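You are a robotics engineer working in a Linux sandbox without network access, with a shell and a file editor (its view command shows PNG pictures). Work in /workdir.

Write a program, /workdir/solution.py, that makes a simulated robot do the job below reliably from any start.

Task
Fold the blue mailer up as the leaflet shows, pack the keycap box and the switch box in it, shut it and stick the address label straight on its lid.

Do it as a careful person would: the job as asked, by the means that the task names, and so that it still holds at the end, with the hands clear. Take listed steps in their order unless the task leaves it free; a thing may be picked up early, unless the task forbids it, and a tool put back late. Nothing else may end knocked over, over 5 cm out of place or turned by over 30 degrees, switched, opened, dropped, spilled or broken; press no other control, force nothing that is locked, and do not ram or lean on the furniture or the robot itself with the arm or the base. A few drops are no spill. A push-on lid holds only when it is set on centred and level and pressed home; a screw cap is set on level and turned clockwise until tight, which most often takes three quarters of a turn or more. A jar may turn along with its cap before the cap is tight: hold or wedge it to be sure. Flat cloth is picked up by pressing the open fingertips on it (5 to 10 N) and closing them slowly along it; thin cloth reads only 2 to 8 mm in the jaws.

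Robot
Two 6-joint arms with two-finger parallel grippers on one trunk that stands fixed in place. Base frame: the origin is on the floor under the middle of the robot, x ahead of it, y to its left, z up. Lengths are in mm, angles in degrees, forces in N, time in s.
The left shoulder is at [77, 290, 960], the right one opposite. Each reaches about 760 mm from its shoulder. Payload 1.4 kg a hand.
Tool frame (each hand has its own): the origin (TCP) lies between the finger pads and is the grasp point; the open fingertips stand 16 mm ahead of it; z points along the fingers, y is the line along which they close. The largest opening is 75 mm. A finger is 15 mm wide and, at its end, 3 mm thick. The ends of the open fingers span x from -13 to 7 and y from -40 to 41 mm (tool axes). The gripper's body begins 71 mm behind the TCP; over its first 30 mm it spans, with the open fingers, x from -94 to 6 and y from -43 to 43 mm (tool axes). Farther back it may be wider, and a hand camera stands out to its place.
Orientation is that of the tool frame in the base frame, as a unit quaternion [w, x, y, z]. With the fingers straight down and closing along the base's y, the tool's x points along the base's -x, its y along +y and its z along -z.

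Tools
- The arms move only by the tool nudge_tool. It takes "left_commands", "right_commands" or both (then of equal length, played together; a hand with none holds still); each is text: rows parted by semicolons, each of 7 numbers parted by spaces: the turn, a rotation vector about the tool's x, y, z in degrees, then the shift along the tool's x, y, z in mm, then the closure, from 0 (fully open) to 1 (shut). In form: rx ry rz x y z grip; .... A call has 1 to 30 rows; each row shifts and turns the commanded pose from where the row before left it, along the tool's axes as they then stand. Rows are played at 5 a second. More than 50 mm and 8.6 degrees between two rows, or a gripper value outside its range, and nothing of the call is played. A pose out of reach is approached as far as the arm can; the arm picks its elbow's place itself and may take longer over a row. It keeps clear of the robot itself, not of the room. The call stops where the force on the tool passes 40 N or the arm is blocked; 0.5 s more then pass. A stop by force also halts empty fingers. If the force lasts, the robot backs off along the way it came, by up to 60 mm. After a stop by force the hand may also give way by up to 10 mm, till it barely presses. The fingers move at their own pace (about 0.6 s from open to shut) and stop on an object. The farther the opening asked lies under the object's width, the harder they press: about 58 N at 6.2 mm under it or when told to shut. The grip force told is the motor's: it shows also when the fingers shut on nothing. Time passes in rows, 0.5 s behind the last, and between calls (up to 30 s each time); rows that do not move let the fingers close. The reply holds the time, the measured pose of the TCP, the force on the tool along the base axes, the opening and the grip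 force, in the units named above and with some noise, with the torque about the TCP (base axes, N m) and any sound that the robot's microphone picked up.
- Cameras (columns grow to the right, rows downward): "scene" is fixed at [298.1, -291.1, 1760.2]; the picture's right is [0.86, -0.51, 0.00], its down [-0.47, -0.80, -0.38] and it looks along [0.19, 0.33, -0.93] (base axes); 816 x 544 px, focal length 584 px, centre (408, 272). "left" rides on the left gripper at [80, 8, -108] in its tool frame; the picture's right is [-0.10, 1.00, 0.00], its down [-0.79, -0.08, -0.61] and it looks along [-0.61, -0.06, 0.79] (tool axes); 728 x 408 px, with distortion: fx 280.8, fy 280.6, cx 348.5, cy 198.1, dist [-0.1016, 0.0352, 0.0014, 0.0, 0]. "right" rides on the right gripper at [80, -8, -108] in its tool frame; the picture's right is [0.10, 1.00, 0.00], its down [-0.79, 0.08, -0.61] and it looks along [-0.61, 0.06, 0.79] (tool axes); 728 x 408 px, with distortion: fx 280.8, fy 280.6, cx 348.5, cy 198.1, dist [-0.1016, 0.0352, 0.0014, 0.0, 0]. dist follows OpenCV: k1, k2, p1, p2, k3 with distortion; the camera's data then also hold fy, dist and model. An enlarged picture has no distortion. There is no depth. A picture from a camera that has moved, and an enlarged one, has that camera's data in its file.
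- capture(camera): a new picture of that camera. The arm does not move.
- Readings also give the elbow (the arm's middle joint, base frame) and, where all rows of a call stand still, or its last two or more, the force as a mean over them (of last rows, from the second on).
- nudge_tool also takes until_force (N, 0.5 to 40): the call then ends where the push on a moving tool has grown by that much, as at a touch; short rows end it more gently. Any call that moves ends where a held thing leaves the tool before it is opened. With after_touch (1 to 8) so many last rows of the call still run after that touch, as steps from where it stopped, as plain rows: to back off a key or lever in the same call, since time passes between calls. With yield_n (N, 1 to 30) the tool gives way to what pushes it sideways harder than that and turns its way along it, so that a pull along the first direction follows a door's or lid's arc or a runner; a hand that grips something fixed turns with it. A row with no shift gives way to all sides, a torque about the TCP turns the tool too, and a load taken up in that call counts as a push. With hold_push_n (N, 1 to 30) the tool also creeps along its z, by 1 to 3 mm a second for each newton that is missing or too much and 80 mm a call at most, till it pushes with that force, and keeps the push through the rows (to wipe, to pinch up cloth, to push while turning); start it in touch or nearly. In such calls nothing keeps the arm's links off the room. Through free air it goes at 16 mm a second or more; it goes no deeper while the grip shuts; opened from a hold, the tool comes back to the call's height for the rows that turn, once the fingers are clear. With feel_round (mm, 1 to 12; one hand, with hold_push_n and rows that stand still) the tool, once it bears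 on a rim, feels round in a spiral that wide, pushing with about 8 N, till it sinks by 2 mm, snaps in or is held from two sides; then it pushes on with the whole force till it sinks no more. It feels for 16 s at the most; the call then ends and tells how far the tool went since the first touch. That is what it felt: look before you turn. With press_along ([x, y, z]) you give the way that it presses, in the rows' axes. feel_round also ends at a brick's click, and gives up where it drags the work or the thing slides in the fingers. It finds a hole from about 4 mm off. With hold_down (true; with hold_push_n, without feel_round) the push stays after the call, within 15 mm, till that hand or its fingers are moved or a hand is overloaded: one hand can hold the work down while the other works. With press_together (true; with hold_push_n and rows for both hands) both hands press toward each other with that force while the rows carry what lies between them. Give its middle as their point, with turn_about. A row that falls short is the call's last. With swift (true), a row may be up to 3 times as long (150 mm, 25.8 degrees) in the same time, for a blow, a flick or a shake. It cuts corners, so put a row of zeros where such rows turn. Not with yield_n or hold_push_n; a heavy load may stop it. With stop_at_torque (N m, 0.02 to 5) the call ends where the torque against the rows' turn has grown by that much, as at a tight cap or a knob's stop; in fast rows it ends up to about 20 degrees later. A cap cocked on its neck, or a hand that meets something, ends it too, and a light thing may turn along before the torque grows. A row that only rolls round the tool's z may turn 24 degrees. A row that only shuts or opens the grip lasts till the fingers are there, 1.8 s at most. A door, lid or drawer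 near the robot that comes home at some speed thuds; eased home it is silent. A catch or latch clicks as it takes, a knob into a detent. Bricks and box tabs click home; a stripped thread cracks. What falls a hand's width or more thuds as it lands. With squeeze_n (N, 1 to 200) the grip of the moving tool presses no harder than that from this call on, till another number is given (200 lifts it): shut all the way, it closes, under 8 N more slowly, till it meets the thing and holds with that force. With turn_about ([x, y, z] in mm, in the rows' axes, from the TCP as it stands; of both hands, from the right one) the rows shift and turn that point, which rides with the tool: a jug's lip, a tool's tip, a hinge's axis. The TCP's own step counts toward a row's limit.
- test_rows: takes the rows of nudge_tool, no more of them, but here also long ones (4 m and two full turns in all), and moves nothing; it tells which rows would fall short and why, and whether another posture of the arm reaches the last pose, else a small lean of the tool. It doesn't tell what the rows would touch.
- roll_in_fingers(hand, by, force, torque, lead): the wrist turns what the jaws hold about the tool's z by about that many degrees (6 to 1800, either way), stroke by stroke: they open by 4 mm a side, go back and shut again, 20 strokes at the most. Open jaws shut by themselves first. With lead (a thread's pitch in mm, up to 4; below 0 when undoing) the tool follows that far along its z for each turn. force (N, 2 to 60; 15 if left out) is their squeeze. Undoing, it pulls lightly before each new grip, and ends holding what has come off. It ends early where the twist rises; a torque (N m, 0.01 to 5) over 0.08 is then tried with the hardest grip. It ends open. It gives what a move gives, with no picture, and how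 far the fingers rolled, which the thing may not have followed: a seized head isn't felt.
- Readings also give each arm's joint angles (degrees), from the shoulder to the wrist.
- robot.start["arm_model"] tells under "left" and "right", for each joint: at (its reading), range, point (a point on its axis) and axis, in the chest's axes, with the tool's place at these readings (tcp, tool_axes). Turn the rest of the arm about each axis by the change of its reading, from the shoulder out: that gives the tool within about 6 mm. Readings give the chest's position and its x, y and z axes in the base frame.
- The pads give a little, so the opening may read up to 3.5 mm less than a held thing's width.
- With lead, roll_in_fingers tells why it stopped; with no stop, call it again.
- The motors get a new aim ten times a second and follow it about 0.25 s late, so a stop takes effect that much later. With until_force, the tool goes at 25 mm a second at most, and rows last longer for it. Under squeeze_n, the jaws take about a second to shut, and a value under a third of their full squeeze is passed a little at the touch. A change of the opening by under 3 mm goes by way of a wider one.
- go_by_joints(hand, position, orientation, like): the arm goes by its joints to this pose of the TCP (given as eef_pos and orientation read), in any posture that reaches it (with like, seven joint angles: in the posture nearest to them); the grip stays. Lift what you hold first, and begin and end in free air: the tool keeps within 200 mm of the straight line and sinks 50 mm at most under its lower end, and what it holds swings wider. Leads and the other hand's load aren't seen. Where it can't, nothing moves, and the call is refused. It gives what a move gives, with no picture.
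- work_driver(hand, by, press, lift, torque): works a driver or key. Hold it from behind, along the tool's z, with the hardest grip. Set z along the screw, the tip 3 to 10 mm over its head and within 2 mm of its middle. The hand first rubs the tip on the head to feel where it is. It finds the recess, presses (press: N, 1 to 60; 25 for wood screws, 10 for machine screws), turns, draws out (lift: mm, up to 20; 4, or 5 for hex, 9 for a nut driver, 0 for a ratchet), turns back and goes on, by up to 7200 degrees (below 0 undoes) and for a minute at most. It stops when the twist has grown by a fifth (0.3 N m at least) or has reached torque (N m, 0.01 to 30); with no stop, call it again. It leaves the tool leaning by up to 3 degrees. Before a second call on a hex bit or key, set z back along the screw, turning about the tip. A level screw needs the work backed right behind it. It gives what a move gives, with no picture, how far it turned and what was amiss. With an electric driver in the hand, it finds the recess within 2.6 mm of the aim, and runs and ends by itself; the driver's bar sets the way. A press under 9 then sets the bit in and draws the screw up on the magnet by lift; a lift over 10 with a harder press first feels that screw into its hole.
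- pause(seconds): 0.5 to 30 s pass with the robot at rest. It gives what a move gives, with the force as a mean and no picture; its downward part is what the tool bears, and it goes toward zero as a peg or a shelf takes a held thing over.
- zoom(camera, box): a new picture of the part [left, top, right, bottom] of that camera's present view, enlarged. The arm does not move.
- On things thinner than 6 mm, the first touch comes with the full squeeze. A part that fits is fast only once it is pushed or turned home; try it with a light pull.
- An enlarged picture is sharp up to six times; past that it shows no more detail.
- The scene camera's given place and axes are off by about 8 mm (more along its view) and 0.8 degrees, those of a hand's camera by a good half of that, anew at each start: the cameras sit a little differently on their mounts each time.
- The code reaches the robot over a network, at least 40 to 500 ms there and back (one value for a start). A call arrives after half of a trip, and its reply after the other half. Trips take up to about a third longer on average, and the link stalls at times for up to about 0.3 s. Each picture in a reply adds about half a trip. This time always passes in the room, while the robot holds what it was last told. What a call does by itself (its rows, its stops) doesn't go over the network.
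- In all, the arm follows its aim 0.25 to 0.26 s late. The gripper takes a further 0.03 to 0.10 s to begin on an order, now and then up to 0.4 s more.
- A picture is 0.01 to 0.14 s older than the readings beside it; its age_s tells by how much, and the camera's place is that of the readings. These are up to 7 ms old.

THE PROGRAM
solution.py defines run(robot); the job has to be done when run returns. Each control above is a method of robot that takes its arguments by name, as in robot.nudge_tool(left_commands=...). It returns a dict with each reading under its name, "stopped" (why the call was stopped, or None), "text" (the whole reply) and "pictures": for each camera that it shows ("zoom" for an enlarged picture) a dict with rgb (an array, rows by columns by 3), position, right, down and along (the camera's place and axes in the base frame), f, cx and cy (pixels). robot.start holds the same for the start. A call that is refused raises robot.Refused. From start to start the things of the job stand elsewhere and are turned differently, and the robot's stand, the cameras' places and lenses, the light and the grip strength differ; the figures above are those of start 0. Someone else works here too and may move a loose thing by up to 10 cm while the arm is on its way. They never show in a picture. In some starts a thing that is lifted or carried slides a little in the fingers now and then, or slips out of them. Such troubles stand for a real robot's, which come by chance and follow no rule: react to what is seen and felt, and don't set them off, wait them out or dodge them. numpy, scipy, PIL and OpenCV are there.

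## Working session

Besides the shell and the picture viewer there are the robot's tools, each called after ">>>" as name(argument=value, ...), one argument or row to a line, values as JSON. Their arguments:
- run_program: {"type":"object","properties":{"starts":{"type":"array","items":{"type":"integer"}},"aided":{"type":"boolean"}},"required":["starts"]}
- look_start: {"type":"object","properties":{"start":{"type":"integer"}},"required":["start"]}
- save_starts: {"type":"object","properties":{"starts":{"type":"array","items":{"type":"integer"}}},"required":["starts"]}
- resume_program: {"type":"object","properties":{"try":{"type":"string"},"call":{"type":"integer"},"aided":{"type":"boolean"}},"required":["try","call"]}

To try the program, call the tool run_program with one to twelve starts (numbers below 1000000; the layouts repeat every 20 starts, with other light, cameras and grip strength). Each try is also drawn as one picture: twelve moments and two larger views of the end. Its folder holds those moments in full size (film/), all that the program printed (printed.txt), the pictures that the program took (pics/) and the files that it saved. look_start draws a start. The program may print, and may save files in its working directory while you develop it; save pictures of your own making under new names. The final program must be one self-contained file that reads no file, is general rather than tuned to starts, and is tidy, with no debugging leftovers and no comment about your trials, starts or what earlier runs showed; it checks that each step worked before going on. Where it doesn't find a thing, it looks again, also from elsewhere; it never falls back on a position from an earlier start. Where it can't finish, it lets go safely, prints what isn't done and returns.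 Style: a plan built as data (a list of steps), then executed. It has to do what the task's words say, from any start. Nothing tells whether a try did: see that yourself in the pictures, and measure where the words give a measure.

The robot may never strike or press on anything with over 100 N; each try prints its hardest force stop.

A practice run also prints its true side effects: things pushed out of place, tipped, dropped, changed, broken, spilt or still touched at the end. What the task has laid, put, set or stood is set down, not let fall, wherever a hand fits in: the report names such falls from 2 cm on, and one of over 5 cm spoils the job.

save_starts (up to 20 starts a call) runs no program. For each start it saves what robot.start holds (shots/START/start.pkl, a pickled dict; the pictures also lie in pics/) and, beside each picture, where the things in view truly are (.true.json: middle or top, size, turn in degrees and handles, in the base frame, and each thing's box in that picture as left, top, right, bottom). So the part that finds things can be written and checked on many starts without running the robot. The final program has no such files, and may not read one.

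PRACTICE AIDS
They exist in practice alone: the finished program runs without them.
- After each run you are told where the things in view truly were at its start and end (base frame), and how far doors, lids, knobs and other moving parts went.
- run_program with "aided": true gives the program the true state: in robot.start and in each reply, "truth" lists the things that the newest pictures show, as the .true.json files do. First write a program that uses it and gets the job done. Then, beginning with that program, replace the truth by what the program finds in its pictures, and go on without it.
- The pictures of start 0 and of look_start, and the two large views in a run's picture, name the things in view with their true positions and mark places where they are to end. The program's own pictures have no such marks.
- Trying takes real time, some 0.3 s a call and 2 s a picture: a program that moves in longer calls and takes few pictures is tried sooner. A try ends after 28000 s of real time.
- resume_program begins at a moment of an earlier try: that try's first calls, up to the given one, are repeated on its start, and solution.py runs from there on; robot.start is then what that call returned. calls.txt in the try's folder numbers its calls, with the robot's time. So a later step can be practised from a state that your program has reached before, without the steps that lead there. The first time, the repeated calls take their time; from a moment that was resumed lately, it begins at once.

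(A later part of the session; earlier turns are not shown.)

```bash
cd /workdir && sed -n 331,800p src/job.py
```

```text
            for squeeze in (7, 5, 3.5):
                if self.pinch(side, [side_grip(side, 21)] * 2, squeeze) > tight + 0.25:
                    break
            with contextlib.suppress(Stopped):
                self.stroke(side, [side_grip(side, height, 0, force) for height, force in ((15, 3), (10, 8), (9, 13), (9, 13), (9, 13))], 40)
            if self.clicks > clicks:
                return
        raise Trouble("the side's tab didn't click home")

    def fold_side(self, side):
        """Tip the mailer by its lid, get under a side's flap, roll it over the ears and push it home."""
        def held(lean):
            """The lid stays back till the flap is past its wing."""
            back = self.angle("back")
            return lid_grip(other, lean, back, min(self.angle("lid"), 86 - back))

        def upright(lean):
            return lid_grip(other, lean, 89, 11 * first).but(force=-0.5 * Z)

        def straightening(lean):
            return [lid_grip(other, lean, 90, lid) for lid in ((-19, 0) if first else (0,))]

        def work(lean):
            return [(side, under + roll[:-4:2], held(lean)), (side, roll[-5::2] + [side_grip(side, 9, 0, 10)], upright(lean)),
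                    (other, [held(lean).placed(side_lifted(side)), upright(lean), *straightening(lean)] + lid_hold(other, lean, self.belief.angles()).way, None)]

        other, creases = OTHER[side], [f"{side} {part}" for part in ("outer", "top", "inner")]
        if creases[0] in self.belief.locked:
            return
        flat, roll = bool(self.angle(side + " outer") < 20), flap_roll(side, self.angle(side + " inner") > 25)
        first, under = "back" not in self.belief.locked, under_flap(side) if flat else [roll[0].back(40)]
        lean, = self.choose(work, LID_LEANS)
        self.bring(work(lean), lid_hold(other, lean, self.belief.angles()))
        self.reach(side, under)
        if flat:
            self.stroke(other, [held(lean).placed(side_lifted(side))])
            self.stroke(side, under)
        self.stroke(other, [held(lean).but(force=-0.5 * Z)])
        self.doubts = [dict(zip(creases, angles)) for angles in ((3, 1, 1), (40, 2, 2), (53, 47, 57), (90, 81, 99))]
        self.lead(side, under[-1:] + roll[:-4], 60)
        self.stroke(other, [upright(lean)])
        self.stroke(side, roll[-4:], 60)
        self.exits[side] = [(0, 0, 4), (0, -25, 70)]
        self.press_home(side)
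        self.doubts = [{}]
        for crease, angle in zip(creases + ["back", side + " front ear", side + " back ear"], (89.6, 83, 96, 90.5, 89.5, 89.5)):
            self.belief.lock(crease, angle)
        self.stroke(other, straightening(lean), 120)
        self.belief.expect("lid", 0, 3)
        self.leave(side)
        self.leave(other)
        self.inspect(side)

    def views_of_table(self, name):
        """Pictures in which a thing may show, each with the site that it looks at: first the scene camera's, then the hands'."""
        self.unshade(apply(standing(WORKSPACE), np.mgrid[-350:351:50, -250:251:50, 0:1].reshape(3, -1).T), 0.05)
        yield self.picture("scene"), WORKSPACE
        last = [self.things[name].T[:2, 3]] if name in self.things else []
        places = last + [apply(self.belief.mailer(), 140 * Y)[:2], (500, 220), (500, -220), (300, 220), (300, -220)]
        for (x, y), skip in itertools.product(places, (2, 0)):
            side = "left" if y > 0 else "right"
            if self.peer(side, (x, y, TABLE_Z), 200, skip):
                yield self.picture(side), (x, y, -90)

    def sight_box(self, name, moved=False):
        """Find a box. One behind the lid is left to be seen on the way to it; for one that is nowhere, the mailer is moved."""
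        raised = np.array([(*point, 30) for point in self.card() if point[2] > TABLE_Z + 65]).reshape(-1, 4)
        for view, site in self.views_of_table(name):
            top, match = find_box(view, self.camera(view), standing(site, BOXES[name][0][2]), name, 450)
            if match > 0.6:
                self.things[name] = box_block(name, top)
                return
            if not moved and name in self.things and shaded(self.camera(view)[:3, 3], self.things[name].corners(), raised).any():
                return
        self.berth = raised[::8] + (0, 0, 0, 30)
        self.bring([])
        raise Trouble(f"the {name} isn't in sight")

    def approach_box(self, name, side, aim, frame):
        """Reach an aim over a box and see from there where the box is."""
        self.reach(side, [aim.but(opening=70)], frame)
        view = self.picture(side)
        top, match = find_box(view, self.camera(view), standing(site_of(frame), BOXES[name][0][2]), name, 130)
        if match < 0.55 or np.abs(wrap(site_of(top) - site_of(frame))).max() > 20:
            self.sight_box(name, moved=True)
            raise Trouble(f"the {name} isn't where it was")
        self.things[name], self.arms[side].frame = box_block(name, top), standing(site_of(top))

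    def box_shifts(self, name):
        """The shifts that take a box along a clear way to an open place; the first is none."""
        def free(shifts):
            points = apply(standing(site_of(self.things[name].T) + shifts, 10), rim)
            return np.min([block.distance(points).min(-1) for block in blocks] + [self.support(points)], 0)

        blocks, shifts = self.blocks(but=name), np.mgrid[-160:161:20, -160:161:20, 0:1].reshape(3, -1).T
        rim = np.mgrid[-1:2, -2:3, 0:1].reshape(3, -1).T * np.divide(BOXES[name][0], (2, 4, 1))
        clear = np.min([free(share * shifts) for share in np.linspace(0.1, 0.9, 6)], 0) > min(free(0) - 1, 12)
        return np.r_[[(0, 0, 0)], shifts[clear & (free(shifts) > 12)]]

    def slide_box(self, name, worth):
        """Drag a box under the fingertips, to the site that is worth most."""
        def room(hold, shifts):
            return self.margin(hold.side, hold.way, standing(now + shifts), blocks=blocks)

        now, blocks, shifts = site_of(self.things[name].T), self.blocks(but=name), self.box_shifts(name)
        values = worth(now + shifts) - np.linalg.norm(shifts, axis=1) / 20
        stances = itertools.product(range(-90, 181, 30), (0, -20, 20), (0, -20, 20, 40))
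        holds = [box_press(side, stance, y) for stance in stances for side in SIGN for y in (0, -15, 15)]
        holds = sorted(holds, key=lambda hold: -min(room(hold, 0), 14) - hold.aim.T[2, 3] / 8)[:24:2]
        rooms = np.array([np.min([room(hold, share * shifts) for share in np.linspace(0, 1, 4)], 0).clip(max=14) for hold in holds])
        row, column = np.unravel_index((np.minimum(rooms, 5 * rooms) + values).argmax(), rooms.shape)
        hold, shift = holds[row], shifts[column]
        if rooms[row, column] < 3 * self.least_room:
            raise Trouble(f"the {name} can't be reached")
        if shift.any():
            self.approach_box(name, hold.side, hold.way[0], standing(now))
            self.close_on(hold)
            self.drag(hold.side, now, now + shift)
            self.things[name].T[:3, 3] += shift
            self.leave(hold.side)
            self.sight_box(name)

    def set_aside(self, name):
        """Lift a box and set it down out of the mailer's way, where it can be picked up again."""
        side, frame, lean = self.grip_for(name, "left")
        shifts, card = self.box_shifts(name), np.concatenate([self.card(), apply(standing(USUAL_SITE), card_points({}))])
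        away = cdist((frame[:3, 3] + shifts)[:, :2], card[:, :2]).min(1).clip(max=140)
        rooms = self.margin(side, box_picking(side, lean), standing(site_of(frame) + shifts), blocks=self.box_obstacles(name))
        shift = shifts[(away / 4 + 2 * rooms.clip(max=16) - np.linalg.norm(shifts, axis=1) / 20).argmax()]
        if shift.any():
            self.pick_box(name, side, frame, lean)
            self.arms[side].origin = self.arms[side].origin.but(shift)
            self.let_go()
            self.sight_box(name)
            self.inspect("scene")

    def clear_boxes(self, distance):
        """Set those boxes aside that lie within a distance of the mailer."""
        for name in BOXES:
            if name in self.things and not self.is_packed(name) and self.things[name].distance(self.card()).min() < distance:
                self.sight_box(name)
                self.set_aside(name)
        self.berth = NO_LOAD

    def is_packed(self, name):
        corners = apply(inv(self.belief.mailer()) @ self.things[name].T, rectangle(*BOXES[name][0][:2]))
        return (np.abs(corners[:, :2]) < (79, 56)).all()

    def pick_box(self, name, side, frame, lean):
        size, aim, arm = BOXES[name][0], box_grip(side, lean, 70), self.arms[side]
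        self.approach_box(name, side, aim.but(45 * Z), frame)
        self.stroke(side, [aim.but(30 * Z), aim], 100)
        self.settle(side)
        if abs(self.grasp(side, aim.but(opening=0), 16, 30) - size[0]) > 4:
            self.stroke(side, [aim, aim.but(45 * Z)], 200)
            raise Trouble(f"the {name} isn't between the jaws")
        arm.load, arm.origin = Block(inv(arm.aim.T) @ self.things.pop(name).T, size).balls(), arm.aim
        self.stroke(side, [aim.but(35 * Z, 0)])

    def put_box(self, name, side, way):
        arm = self.arms[side]
        self.approach(side, way)
        if arm.opening < BOXES[name][0][0] - 5:
            arm.load = NO_LOAD
            raise Trouble(f"the {name} slipped out")
        self.stroke(side, way)
        self.release(side, arm.frame[:3, :3] @ (0, -15, 80))
        self.belief.loosen("mailer", (6, 6, 3))

    def box_obstacles(self, name, mailer=True):
        """What the hand that picks a box up has to keep clear of. A flat blank isn't in its way."""
        return self.blocks(but=name) if mailer and self.angle("front") > 20 else [self.things[other] for other in self.things if other != name]

    def grip_for(self, name, half, slides=3):
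        """The hand, frame and lean with which a box can be picked up. The mailer gives way to that grip; else the box is slid."""
        def rooms(sites, mailer=True):
            blocks = self.box_obstacles(name, mailer)
            return np.array([self.margin(side, box_picking(side, lean), standing(sites + turn * Z), blocks=blocks) for side, turn, lean in grips])

        def best(mailer):
            site = site_of(self.things[name].T)
            side, turn, lean = grips[(rooms(site, mailer).clip(max=15) + rooms(site).clip(max=15) / 20).argmax()]
            frame = standing(site + turn * Z)
            self.berth = np.concatenate([self.balls(side, aim.placed(frame)) for aim in box_picking(side, lean)])
            return rooms(site, mailer).max(), (side, frame, lean)

        grips = list(itertools.product((half, OTHER[half]), (0, 180), (33, 27, 40)))
        if best(True)[0] < 8 <= best(False)[0]:
            with contextlib.suppress(NoRoom):
                self.bring([])
        for _ in range(slides):
            if best(True)[0] < 8:
                self.slide_box(name, lambda sites: rooms(sites).max(0).clip(max=25))
        room, grip = best(True)
        if slides and room < 0:
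            raise Trouble(f"the {name} can't be gripped")
        return grip

    def pack(self, name, half):
        """Lay a box in one half of the mailer."""
        size = BOXES[name][0]
        if name in self.things and not self.is_packed(name):
            self.grip_for(name, half, slides=0)
        self.sight_box(name)
        for _ in range(4):
            if self.is_packed(name):
                del self.things[name]
                return
            side, frame, lean = self.grip_for(name, half)
            way = box_lowering(side, lean, size, half)
            if self.margin(side, way, self.belief.mailer()) < 4 and self.bring([(side, way, None)]):
                self.sight_box(name)
                continue
            self.pick_box(name, side, frame, lean)
            self.put_box(name, side, way)
            self.peer(side, apply(self.belief.mailer(), (0, 0, 50)))
            self.inspect(side)
            view = self.picture(side)
            top, match = find_box(view, self.camera(view), self.belief.mailer() @ pose(p=(0, 0, size[2] + CARD / 2)), name, 40)
            self.things[name] = box_block(name, top)
            if match < 0.5:
                self.sight_box(name)
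        raise Trouble(f"the {name} doesn't lie in the mailer")

    def fold_tuck(self):
        """Lean the lid forward and sweep its tuck flap over with one finger."""
        def leaning(lean, side):
            return lid_grip(OTHER[side], lean, 90, 17).but(force=-2 * Z)

        def work(lean, side):
            held = leaning(lean, side)
            return [(side, tuck_sweep(side, 16), held), (OTHER[side], [held] + lid_hold(OTHER[side], lean, self.belief.angles()).way, None)]

        lean, side = self.choose(work, (69, -48), SIGN)
        other, sweep = OTHER[side], tuck_sweep(side, 16)
        self.bring(work(lean, side), lid_hold(other, lean, self.belief.angles()))
        self.doubts = [{"lid": 8, "tuck": tuck} for tuck in (5, 35, 65)]
        self.stroke(other, [leaning(lean, side)])
        self.belief.expect("lid", 20, 3)
        self.belief.loosen("mailer", (4, 4, 2))
        self.look("scene")
        self.reach(side, sweep)
        self.stroke(side, sweep, 70)
        self.exits[side] = [(0, 0, 0), (0, 0, 60)]
        self.wait(2)
        self.leave(side, JAWS)
        self.leave(other)
        self.belief.expect("lid", 10, 5)
        self.belief.expect("tuck", 66, 6)
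        self.confirm(other, ["tuck"], 50, 100, "the tuck flap sprang back")

    def fold_wing(self, side):
        """Sweep a wing round and pinch it to the lid. The other hand keeps the lid back, so that the wing clears the side wall."""
        def held(lean):
            return tuck_grip(other, lean, lid, self.angle("tuck")).but(force=-1.5 * Z)

        def work(lean, other_lean):
            return [(side, wing_sweep(side, lean, lid)[::2] + wing_exit(side, lean, lid), held(other_lean)),
                    (other, [held(other_lean)] + tuck_end_hold(other, other_lean, self.belief.angles()).way, None)]

        other, wing, lid = OTHER[side], side + " wing", self.angle("lid") - 4
        if self.angle(wing) >= 88:
            return
        lean, other_lean = self.choose(work, LID_LEANS, TUCK_LEANS)
        sweep, shut = wing_sweep(side, lean, lid), wing_grip(side, lean, lid)
        self.bring(work(lean, other_lean), tuck_end_hold(other, other_lean, self.belief.angles()))
        self.stroke(other, [held(other_lean)])
        self.approach(side, sweep)
        self.doubts = [{"lid": 6, wing: angle} for angle in (0, 50, 96)]
        self.lead(side, sweep, 70)
        self.pinch(side, [sweep[-1].toward(shut, share) for share in np.linspace(0.15, 1, 7)], 200)
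        self.wait(1.5)
        self.stroke(side, wing_exit(side, lean, lid), 120)
        self.leave(other)
        self.belief.expect(wing, 95, 6)
        self.belief.expect("lid", 6, 4)
        self.confirm(other, [wing], 84, 120, "the wing sprang back")

    def tuck_in(self):
        """Take the lid and its bent tuck flap between the fingertips, and lead them down till the flap is behind the front wall."""
        def work(side):
            return [(side, tuck_sweep(side, lid, tuck) + lid_closing(side, lid) + front_squaring(side), None)]

        lid, tuck = self.angle("lid"), self.angle("tuck")
        side, = self.choose(work, SIGN)
        self.bring(work(side))
        self.approach(side, tuck_sweep(side, lid, tuck) + lid_closing(side, lid))
        self.doubts = LID_OUTCOMES
        self.stroke(side, tuck_sweep(side, lid, tuck), 60)
        self.stroke(side, lid_closing(side, lid), 60)
        self.exits[side] = [(0, 0, 4), (0, 0, 60)]
        return side

    def lid_is_down(self, side):
        """Whether a look along the lid from low at one side shows no card above the walls."""
        aims = [hand(side, (70, -40, 85), (azimuth, 0, lean), JAWS) for lean in (40, 28) for azimuth in (90, 70)]
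        aim = max(aims, key=lambda aim: min(self.margin(side, [aim], self.belief.mailer()), 8))
        with contextlib.suppress(Trouble):
            self.reach(side, [aim])
            view = self.picture(side)
            above = apply(self.belief.mailer(), mirrored(side, np.mgrid[-66:-55:5, -44:-33:5, 70:71].reshape(3, -1).T))
            pixels = view.project(apply(inv(self.camera(view)), above))[None]
            return (view.shows(pixels) & ~is_blue(view.sample(pixels))).mean() > 0.6
        return False

    def shut(self):
        """Tuck the lid in, keep it pressed, and see that it stays down by itself."""
        if self.angle("lid") < 62:
            side = self.tuck_in()
        else:
            side = max(SIGN, key=lambda side: self.margin(side, squaring_hold(side).way, self.belief.mailer()))
            self.take_hold(squaring_hold(side))
        self.doubts = LID_OUTCOMES
        self.stroke(side, front_squaring(side))
        self.wait(5)
        self.leave(side, 60)
        self.belief.loosen("mailer", (8, 8, 3))
        self.inspect(side, outcomes=LID_OUTCOMES)
        if self.angle("lid") < 62 or not (self.lid_is_down(side) or self.lid_is_down(OTHER[side])):
            raise Trouble("the lid isn't shut")
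        for crease, angle in (("lid", 91), ("tuck", 88), ("left wing", 95), ("right wing", 95)):
            self.belief.lock(crease, angle)
        self.shut_site = self.belief.get("mailer").copy()

    def sight_label(self):
        for view, site in self.views_of_table("label"):
            label, match = find_label(view, self.camera(view), standing(site, FEEDER[2]), 420, np.arange(-180, 180, 6), True)
            if match > 0.72:
                self.things.update(feeder=feeder_block(label), label=Block(label, (*LABEL, 10)))
                return
        raise Trouble("the label isn't in sight")

    def peel_label(self, side, stance):
        """Scoop the label's free end up with the lower finger, pinch it and peel it off the feeder."""
        def sighting():
            view = self.picture(side)
            return find_label(view, self.camera(view), self.things["label"].T, 20, np.arange(-12, 13, 4))

        arm, scoop = self.arms[side], label_scoop(side, stance)
        self.reach(side, scoop, self.things["label"].T)
        arm.frame, match = sighting()
        if match < 0.55:
            raise Trouble("the label isn't where it was")
        self.stroke(side, scoop[1:3], 60)
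        self.settle(side)
        self.stroke(side, scoop[3:], 40)
        self.pinch(side, [label_grip(side, stance, -25, z, opening) for z, opening in ((4, 20), (6, 14), (7, 9), (8, 4), (9, 0), (9, 0), (9, 0))], 20)
        for y, z in ((-20, 35), (-25, 75)):
            with contextlib.suppress(Stopped):
                self.stroke(side, [label_grip(side, stance, y, z)], 40)
        if sighting()[1] > 0.55:
            raise Trouble("the label stayed on the feeder")
        hanging = arm.frame @ pose(rot((-95 - stance[1], 0, 0)), (0, -25, 75)) @ pose(p=27 * Y)
        arm.load, arm.origin = Block(inv(arm.aim.T) @ hanging, self.things.pop("label").size).balls(), None

    def take_label(self):
        """Take the label in a grip with which it can be laid on the lid. A lid by which the mailer was dragged is shut anew."""
        def room(grip):
            side, tilt, lean = grip
            blocks = [thing for name, thing in self.things.items() if name not in ("label", "feeder")]
            return self.margin(side, label_scoop(side, (90, tilt, lean)), self.things["label"].T, blocks=blocks)

        self.sight_label()
        grips = itertools.product(SIGN, (-58, -52, -45), range(-30, 41, 10))
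        grips = sorted(grips, key=lambda grip: abs(grip[2] - 10) / 8 + grip[1] / 3 - min(room(grip), 12))
        self.labelling = self.choose(label_work, PIN_STANCES, [grip for grip in grips[:5] if room(grip) > self.least_room])
        side, tilt, lean = self.labelling[1]
        self.bring(label_work(*self.labelling))
        if np.linalg.norm((self.belief.get("mailer") - self.shut_site)[:2]) > 10:
            self.shut()
        self.peel_label(side, (90, tilt, lean))

    def label_on_lid(self):
        """Where the label lies on the lid, and how far it is turned."""
        lid = self.belief.mailer() @ pose(p=LID_TOP * Z)
        for name in ("scene", *SIGN):
            if name == "scene" or self.peer(name, lid[:3, 3]):
                view = self.picture(name, self.card() if name == "scene" else None, 30)
                label, match = find_label(view, self.camera(view), lid, 50, np.arange(-40, 41, 4))
                if match > 0.55:
                    return site_of(inv(lid) @ label)
        raise Trouble("the label isn't on the lid")

    def lay_label(self):
        """Lay the label on the lid, and pin it there with the other hand while the jaws let go."""
        pin, (side, _, lean) = self.labelling
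        arm, other, laying = self.arms[side], OTHER[side], label_laying(side, lean)
        if len(arm.load):
            if self.site_for(label_work(*self.labelling), stay=True).room < 2 * self.least_room:
                self.bring(label_work(*self.labelling))
            self.approach(side, laying)
            self.stroke(side, laying, 40)
            arm.load, self.exits[side] = NO_LOAD, [(0, 0, 0), (0, -9, -5), (0, -31, 0), (0, -40, 35)]
            with contextlib.suppress(Trouble):
                self.reach(other, label_hold(other, pin).way, arm.frame)
                self.close_on(label_hold(other, pin))
            self.stroke(side, [laying[-1].but(opening=10)], 40)
            self.park(side)
        self.let_go()
        self.inspect("scene")
        self.label_site = self.label_on_lid()

    def press_label(self):
        """Press the label on from end to end, and see that it lies straight."""
        x, y, _ = self.label_site
        for along in (26, 0, -26):
            presses = [top_hold(side, x, y + along, 34, 6) for side in SIGN]
            press = max(presses, key=lambda press: min(self.margin(press.side, press.way, self.belief.mailer()), 6))
            self.take_hold(press)
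            self.leave(press.side)
        self.let_go()
        self.inspect("scene")
        if (np.abs(self.label_on_lid()) > (41, 11, 6)).any():
            raise Trouble("the label doesn't lie straight on the lid")


PLAN = [
    ("find the mailer", Job.find_blank, ()),
    ("calibrate the left arm", Job.calibrate, ("left",)),
    ("calibrate the right arm", Job.calibrate, ("right",)),
    ("find the boxes and the label", Job.find_things, ()),
    ("bend the front wall's edge up", Job.bend_flap, ("front", 11, (22, 18))),
    ("raise the front wall", Job.raise_front, ()),
    ("stand the tuck flap up", Job.bend_flap, TUCK_BENDING),
    ("lift the lid", Job.lift_lid, ()),
    ("raise the back wall", Job.raise_back, ()),
    ("fold the left ears in", Job.fold_ears, ("left",)),
    ("fold the right ears in", Job.fold_ears, ("right",)),
    ("fold the left side", Job.fold_side, ("left",)),
    ("fold the right side", Job.fold_side, ("right",)),
    ("pack the keycap box", Job.pack, ("keycap box", "left")),
    ("pack the switch box", Job.pack, ("switch box", "right")),
    ("fold the tuck flap over", Job.fold_tuck, ()),
    ("fold the right wing in", Job.fold_wing, ("right",)),
    ("fold the left wing in", Job.fold_wing, ("left",)),
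    ("shut the lid", Job.shut, ()),
    ("take the label", Job.take_label, ()),
    ("lay the label on the lid", Job.lay_label, ()),
    ("press the label on", Job.press_label, ()),
]


TRIES = 6


def run(robot):
    job = Job(robot)
    for number, (name, step, arguments) in enumerate(PLAN):
        if not any(job.attempt(name, step, arguments, again=count > 0) for count in range(TRIES)):
            job.attempt("let go", Job.let_go, ())
            print("Not done: " + "; ".join(name for name, _, _ in PLAN[number:]) + ".")
            return
    print("Done: the mailer is folded, packed, shut and labelled.")
```

```bash
cd /workdir && cat src/bench.py
```

```text
# ---------------------------------------------------------------- working at the table

Site = collections.namedtuple("Site", "place room score")
LEAST_ROOM = -3.0    # room is counted from a safe distance, so a little less than none will do
USUAL_SITE = np.array([380.0, 70, -90])
SITE_GRID = np.mgrid[-120:136:15, -180:181:15, -75:76:7.5].reshape(3, -1).T


def parking(side, eye):
    """The tool's pose, out of the way, at which an arm hides least of the table from an eye."""
    spots = np.mgrid[200:701:25, -330:371:25, 750:751].reshape(3, -1).T
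    weights = np.exp(-((spots[:, :2] - (400, 40)) ** 2).sum(1) / 250 ** 2)
    postures = [np.array([-swing, 0, 92, 78, 90, 0.0]) for swing in range(20, 91, 10)]
    hidden = [weights @ shaded(eye, spots, shading_balls(side, q, JAWS)) / weights.sum() - q[0] / 5000 for q in postures]
    return forward(side, postures[np.argmin(hidden)])[0]


class Bench(Body):
    """The robot at its table: it looks at the mailer, and moves in a thing's frame, clear of what stands there."""

    def __init__(self, robot):
        super().__init__(robot)
        self.things, self.least_room = {}, LEAST_ROOM
        self.doubts = [{}]    # the sets of angles, one of which holds if the present stroke fails
        self.berth = NO_LOAD    # balls that the mailer has to keep clear of
        self.exits = {side: [] for side in SIGN}
        self.parking = {side: parking(side, self.lenses["scene"].told[:3, 3]) for side in SIGN}

    def angle(self, crease):
        return self.belief.get(crease)[0]

    def card(self):
        return apply(self.belief.mailer(), card_points(self.belief.angles()))

    def blocks(self, but=None):
        return [thing for name, thing in self.things.items() if name != but] + panel_blocks(self.belief.mailer(), self.belief.angles())

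    def support(self, points):
        return self.things["clutter"].support(points).min(-1)

    # Planning

    def posture(self, side, aim, frame):
        """The room to an arm's limits at an aim, its balls, and its balls as the motors are told it."""
        q, room = inverse(side, inv(self.belief.base(side)) @ frame @ aim.T)
        read = q - self.belief.bend(side, USUAL_TORQUE)
        led = read + yielding(side, q, frame[..., :3, :3] @ aim.force)
        return np.minimum(room, range_room(read)), arm_balls(side, q, aim.opening), arm_balls(side, led, aim.opening)

    def margin(self, side, aims, frame, partner=None, blocks=None):
        """How much room (mm or degrees) a stroke has to the arm's limits, the things, the table's edge and the other hand's aim.

        frame may be a stack of frames.
        """
        gaps = []
        for aim in aims:
            room, balls, led = self.posture(side, aim, frame)
            gaps += [room - 3, clearance(balls, TRUNK + (blocks or list(self.things.values()))) - 5, clearance(led, TRUNK) - 19 - self.shyness]
            if aim.force[2] < -4:
                gaps.append(self.support(balls[..., :4, :3]))
            if partner:
                _, others, others_led = self.posture(OTHER[side], partner, frame)
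                gaps += [arm_gap(led, others) - 18 - self.shyness, arm_gap(led, others_led) - 4]
        return np.min(gaps, 0)

    def best_site(self, now, gaps, dragged, best, enough=16.0):
        """The site at which the least of some gaps (functions of sites) is widest, that gap and a score; near sites count for more."""
        sites = np.r_[[now], USUAL_SITE + SITE_GRID + wrap(now - USUAL_SITE, 7.5) * Z]
        costs = sum(np.linalg.norm((sites - site) * (1, 1, 3), axis=1) / 50 for site in (now, USUAL_SITE))
        costs += dragged * 10 * np.abs(sites - now)[:, 2]
        costs[0] -= 3
        choice = None
        for batch in np.split(np.argsort(costs), [1, 50, 250, 1000, 3000]):
            least = np.full(len(batch), enough)
            for gap in gaps:
                if len(batch) and enough - costs[batch[0]] > best:
                    least = np.minimum(least, gap(sites[batch]))
                hopeful = (least - costs[batch] > best) & (least > self.least_room)
                batch, least = batch[hopeful], least[hopeful]
            if len(batch):
                i = np.argmax(least - costs[batch])
                best, choice = least[i] - costs[batch[i]], (sites[batch[i]], least[i])
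        return choice and Site(*choice, best)

    def site_for(self, work, dragged=False, best=-40.0, stay=False, carrier=None):
        """The best site of the mailer for some strokes, and its score. Each is given as a hand, its aims and the other hand's aim.

        A mailer that is dragged under the fingertips hardly turns. carrier is the hand and aim that will take it there.
        """
        now, card = self.belief.get("mailer"), card_points(self.belief.angles())

        def free(sites):
            gap = np.min([thing.distance(apply(standing(sites, 8), card)).min(-1) for thing in self.things.values()], 0)
            return np.minimum(gap, 4 * gap)

        def room(side, aim, partner):
            return lambda sites: self.margin(side, [aim], standing(sites), partner)

        def berth(sites):
            frames = standing(sites)
            middles = (self.berth[:, :3] - frames[:, None, :3, 3]) @ frames[:, :3, :3]
            return np.min([block.distance(middles) - self.berth[:, 3] for block in panel_blocks(np.eye(4), self.belief.angles())], (0, 2)) - 20

        slack = 18 - min(free(now), 10)
        gaps = [room(side, aim, None) for side, aims, _ in work for aim in aims[::-1]]
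        gaps += [free, lambda sites: self.support(apply(standing(sites), rectangle(60, 50)))]
        gaps += [lambda sites, share=share: free(now + share * (sites - now)) + slack for share in (0.2, 0.4, 0.6, 0.8)]
        if carrier:
            along = room(*carrier, None)
            leeway = 20 - min(along(now), 10)
            gaps += [along] + [lambda sites, share=share: along(now + share * (sites - now)) + leeway for share in (0.25, 0.5, 0.75)]
        gaps += [room(side, aim, partner) for side, aims, partner in work if partner for aim in aims] + [berth] * bool(len(self.berth))
        return Site(now, min(gap(now[None])[0] for gap in gaps), 0) if stay else self.best_site(now, gaps, dragged, best)

    # Moving

    def reach(self, side, aims, frame=None):
        """Take a hand to the first aim of a stroke; the other hand makes room if it is free."""
        self.leave(side)
        arm, other = self.arms[side], OTHER[side]
        arm.frame = self.belief.mailer() if frame is None else frame
        aims = [aim.placed(arm.frame) for aim in aims]
        if not self.exits[other] and clearance(np.array([self.balls(side, aim) for aim in aims]), [], self.balls(other)).min() < 30:
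            self.park(other)
        self.travel(side, aims[0], self.blocks())

    def approach(self, side, aims):
        """Reach a stroke's first aim and see from there where the mailer is."""
        self.reach(side, aims)
        if not self.look(side) and self.belief.fit.wrong and not self.exits[OTHER[side]]:
            self.belief.loosen("mailer", (15, 15, 6))
            if not self.look(side):
                raise Trouble("the mailer isn't where it was")
        self.arms[side].frame = self.belief.mailer()

    def stroke(self, side, aims, speed=80.0):
        self.move(side, [aim.placed(self.arms[side].frame) for aim in aims], speed)

    def lead(self, side, aims, speed, most=22.0):
        """Make a stroke that leads a flap. If the fingertips fall too far behind, the flap has caught: they go back the way they came."""
        for count in range(3, len(aims) + 3, 3):
            self.stroke(side, aims[count - 3:count], speed)
            if self.lag(side) > most:
                self.stroke(side, aims[:count][-2::-1], 100)
                raise Trouble("the flap caught on something")

    def pinch(self, side, aims, force):
        """Play one row for each aim, with jaws that squeeze this hard; gives their opening."""
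        aims = [aim.placed(self.arms[side].frame) for aim in aims]
        self.play(side, [(aim, self.belief.joints(side, aim.T)) for aim in aims], squeeze_n=force)
        return self.arms[side].opening

    def grasp(self, side, aim, force, least):
        """Let the jaws close till they bear on something or their opening is under least; gives the opening."""
        for _ in range(4):
            if self.pinch(side, [aim] * 2, force) < least or self.arms[side].squeeze > force / 2:
                break
        return self.arms[side].opening

    def take_hold(self, hold):
        self.approach(hold.side, hold.way)
        self.close_on(hold)

    def close_on(self, hold):
        side, aim = hold.side, hold.aim
        self.exits[side] = [(0, 0, 0), hold.outside]
        if hold.force:
            self.stroke(side, [hold.way[0], aim.but(8 * Z), aim.but(1.5 * Z), aim.but(1.5 * Z, force=-hold.force * Z), aim.but(1.5 * Z, force=hold.way[1].force)], 110)
            return
        self.stroke(side, hold.way, 100)
        self.settle(side)
        if not 1 < self.pinch(side, [aim.but(opening=opening) for opening in (24, 11, 0, 0, 0)], 50) < 6:
            raise Trouble(f"the {side} hand didn't get hold of the card")
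        self.belief.loosen("mailer", (4, 4, 1.5))
        for crease, angle in hold.bends.items():
            self.belief.expect(crease, angle, 5)

    def leave(self, side, opening=0.0):
        """Let go of the card, if a hand holds it."""
        arm, shifts, self.exits[side] = self.arms[side], self.exits[side], []
        if shifts:
            opening = max(opening, arm.aim.opening, 34.0 * (arm.aim.opening < arm.opening - 0.7))
            with contextlib.suppress(Stopped):
                self.move(side, [arm.aim.but(arm.frame[:3, :3] @ shift, opening) for shift in shifts], 150)

    def withdraw(self, side):
        """Let go, and draw a hand out from among the card, wherever a stroke has left it."""
        self.leave(side)
        aim = self.arms[side].aim
        ways = [aim.but()] + [aim.back(back).but(up * Z) for back, up in ((40, 10), (70, 10), (40, 50), (0, 80))]
        ways = [way for way in ways if inverse(side, way.T)[1] > 0 and clearance(self.balls(side, way), TRUNK, self.balls(OTHER[side])) > 0]
        for way in sorted(ways, key=lambda way: -min(clearance(self.balls(side, way), self.blocks()), 10)):
            with contextlib.suppress(Stopped):
                return self.move(side, [way], 120)

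    def park(self, side):
        self.leave(side)
        if np.linalg.norm(self.arms[side].aim.T[:3, 3] - self.parking[side][:3, 3]) > 40:
            self.travel(side, Aim(self.parking[side], self.arms[side].aim.opening), self.blocks())

    def release(self, side, shift):
        """Open the jaws a little round a load that has been set down, and draw them away."""
        arm = self.arms[side]
        arm.load, opening = NO_LOAD, min(arm.opening + 10, JAWS)
        self.move(side, [arm.aim.but(), arm.aim.but(opening=opening), arm.aim.but(shift, opening)], 150)

    def let_go(self):
        """Put a box back where it came from, and take both hands off the work and out of the way."""
        for side, arm in self.arms.items():
            self.withdraw(side)
            if len(arm.load) and arm.origin:
                self.travel(side, arm.origin.but(35 * Z), self.blocks())
                self.move(side, [arm.origin], 80)
                self.release(side, 45 * Z)
        for side in SIGN:
            self.park(side)

    def drag(self, side, here, there):
        """Take what a hand grips or presses on over the table, from one site to another."""
        arm = self.arms[side]
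        start, moves = arm.aim, [standing(site) @ inv(standing(here)) for site in np.linspace(here, there, 3)]
        pull = 0.55 * start.force[2] * unit((start.T - moves[-1] @ start.T)[:3, 3])
        self.move(side, [Aim(D @ start.T, start.opening, start.force + pull) for D in moves] + [start.placed(moves[-1])], 90)
        arm.frame = moves[-1] @ arm.frame

    def carry(self, side, work):
        """Take the mailer to a site for some work, with the hand that grips it or presses on it."""
        arm = self.arms[side]
        for count in range(4):
            now, start = self.belief.get("mailer"), arm.aim
            if count and self.site_for(work, stay=True).room > 6:
                return
            site = self.site_for(work, start.force.any(), carrier=(side, start.placed(inv(self.belief.mailer()))))
            if not site:
                raise NoRoom
            if np.allclose(site.place, now):
                return
            if not self.exits[OTHER[side]]:
                self.park(OTHER[side])
            self.drag(side, now, site.place)
            doubt = 0.15 * (site.place - now) * start.force.any()
            self.belief.x[self.belief.index["mailer"]] = site.place - doubt
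            self.belief.loosen("mailer", (8, 8, 4) + np.abs(doubt))
            if not self.look("scene") and start.force.any() and not self.search_near(80):
                raise Trouble("the mailer didn't come along")

    # Looking

    def look(self, name, scans=None, outcomes=({},)):
        """Bring the belief up to date from one picture. Gives whether the mailer and the creases in scans were seen.

        scans names creases and the angles that each may have; outcomes are whole sets of angles, of which one holds.
        """
        view = self.picture(name, self.card() if name == "scene" else None, 30)
        before = {side: self.belief.tool(side, arm.wanted) for side, arm in self.arms.items()}
        for crease in CREASES:
            self.belief.loosen(crease, 1.5 * (abs(self.angle(crease)) > 1))
        trials = [self.belief.supposing(outcome) for outcome in outcomes]
        best = max(trials, key=lambda trial: (trial.see_mailer(view), trial.fit.score))
        self.belief.fit, seen = best.fit, best.fit.good
        if not seen:
            return False
        self.belief = best
        for crease, candidates in (scans or {}).items():
            angle = scan_crease(view, inv(self.camera(view)) @ best.mailer(), best.angles(), crease, candidates)
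            if angle is None:
                seen = False
            elif abs(angle - self.angle(crease)) > 4:
                best.expect(crease, angle, 2)
        for side, arm in self.arms.items():
            change = best.tool(side, arm.wanted) @ inv(before[side])
            arm.aim, arm.frame = arm.aim.placed(change), change @ arm.frame
        return seen

    def peer(self, side, point, distance=110.0, skip=0):
        """Take a hand to where its camera has a good view of a point; False if it can't."""
        frame = pose(standing(WORKSPACE)[:3, :3], point)
        aims = [hand(side, (0, 0, 0), (azimuth, 0, lean), JAWS).back(distance) for lean in (5, 25, 45) for azimuth in (0, 45, 90)]
        aims = [aim for aim in aims if self.margin(side, [aim], frame) > 10 and clearance(self.balls(side, aim.placed(frame)), self.blocks()) > 15]
        if len(aims) > skip:
            self.reach(side, [aims[skip]], frame)
        return len(aims) > skip

    def unshade(self, points, share=0.2):
        """Park the free arms that hide more than a share of some points from the scene camera."""
        for side, arm in self.arms.items():
            if not self.exits[side] and shaded(self.lenses["scene"].told[:3, 3], points, shading_balls(side, arm.q, arm.opening)).mean() > share:
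                self.park(side)

    def inspect(self, side, scans=None, outcomes=({},)):
        """Look at the mailer with one camera after another, till it and the creases in scans are seen."""
        self.belief.loosen("mailer", (4, 4, 2))
        if self.look(side, scans, outcomes):
            return
        self.belief.loosen("mailer", (10, 10, 4))
        self.unshade(self.card())
        if self.look("scene", scans, outcomes):
            return
        self.locate()
        for skip, side in itertools.product((0, 2), SIGN):
            if self.peer(side, apply(self.belief.mailer(), (0, 0, 50)), skip=skip) and self.look(side, scans, outcomes):
                return
        raise Trouble("the mailer can't be made out")

    def confirm(self, side, creases, least, most, complaint):
        """See that creases are folded at least so far; if they don't seem to be, a second look from elsewhere decides."""
        scans = {crease: np.arange(0, most + 1, 2.0) for crease in creases}
        for again in (False, True):
            if again:
                self.peer(side, apply(self.belief.mailer(), (0, 0, 50)))
                for crease in creases:
                    self.belief.loosen(crease, 5)
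            self.inspect(side, scans)
            if min(map(self.angle, creases)) >= least:
                return
        raise Trouble(complaint)

    def locate(self):
        """Search for the mailer with both arms out of the way."""
        self.let_go()
        return self.search_near(130)

    def search_near(self, span):
        """Search the scene camera's picture for the mailer, round its last place."""
        belief = self.belief
        view = self.picture("scene", self.card(), span + 20)
        finds = [find_mailer(view, self.camera(view), belief.mailer(), {**belief.angles(), **doubt}, span, np.arange(-40, 41, 4)) for doubt in self.doubts]
        belief.expect("mailer", site_of(max(finds, key=lambda find: find[1])[0]), (8, 8, 3))
        for crease in CREASES:
            belief.loosen(crease, 4 * (abs(self.angle(crease)) > 1))
        return self.look("scene", outcomes=self.doubts)
```

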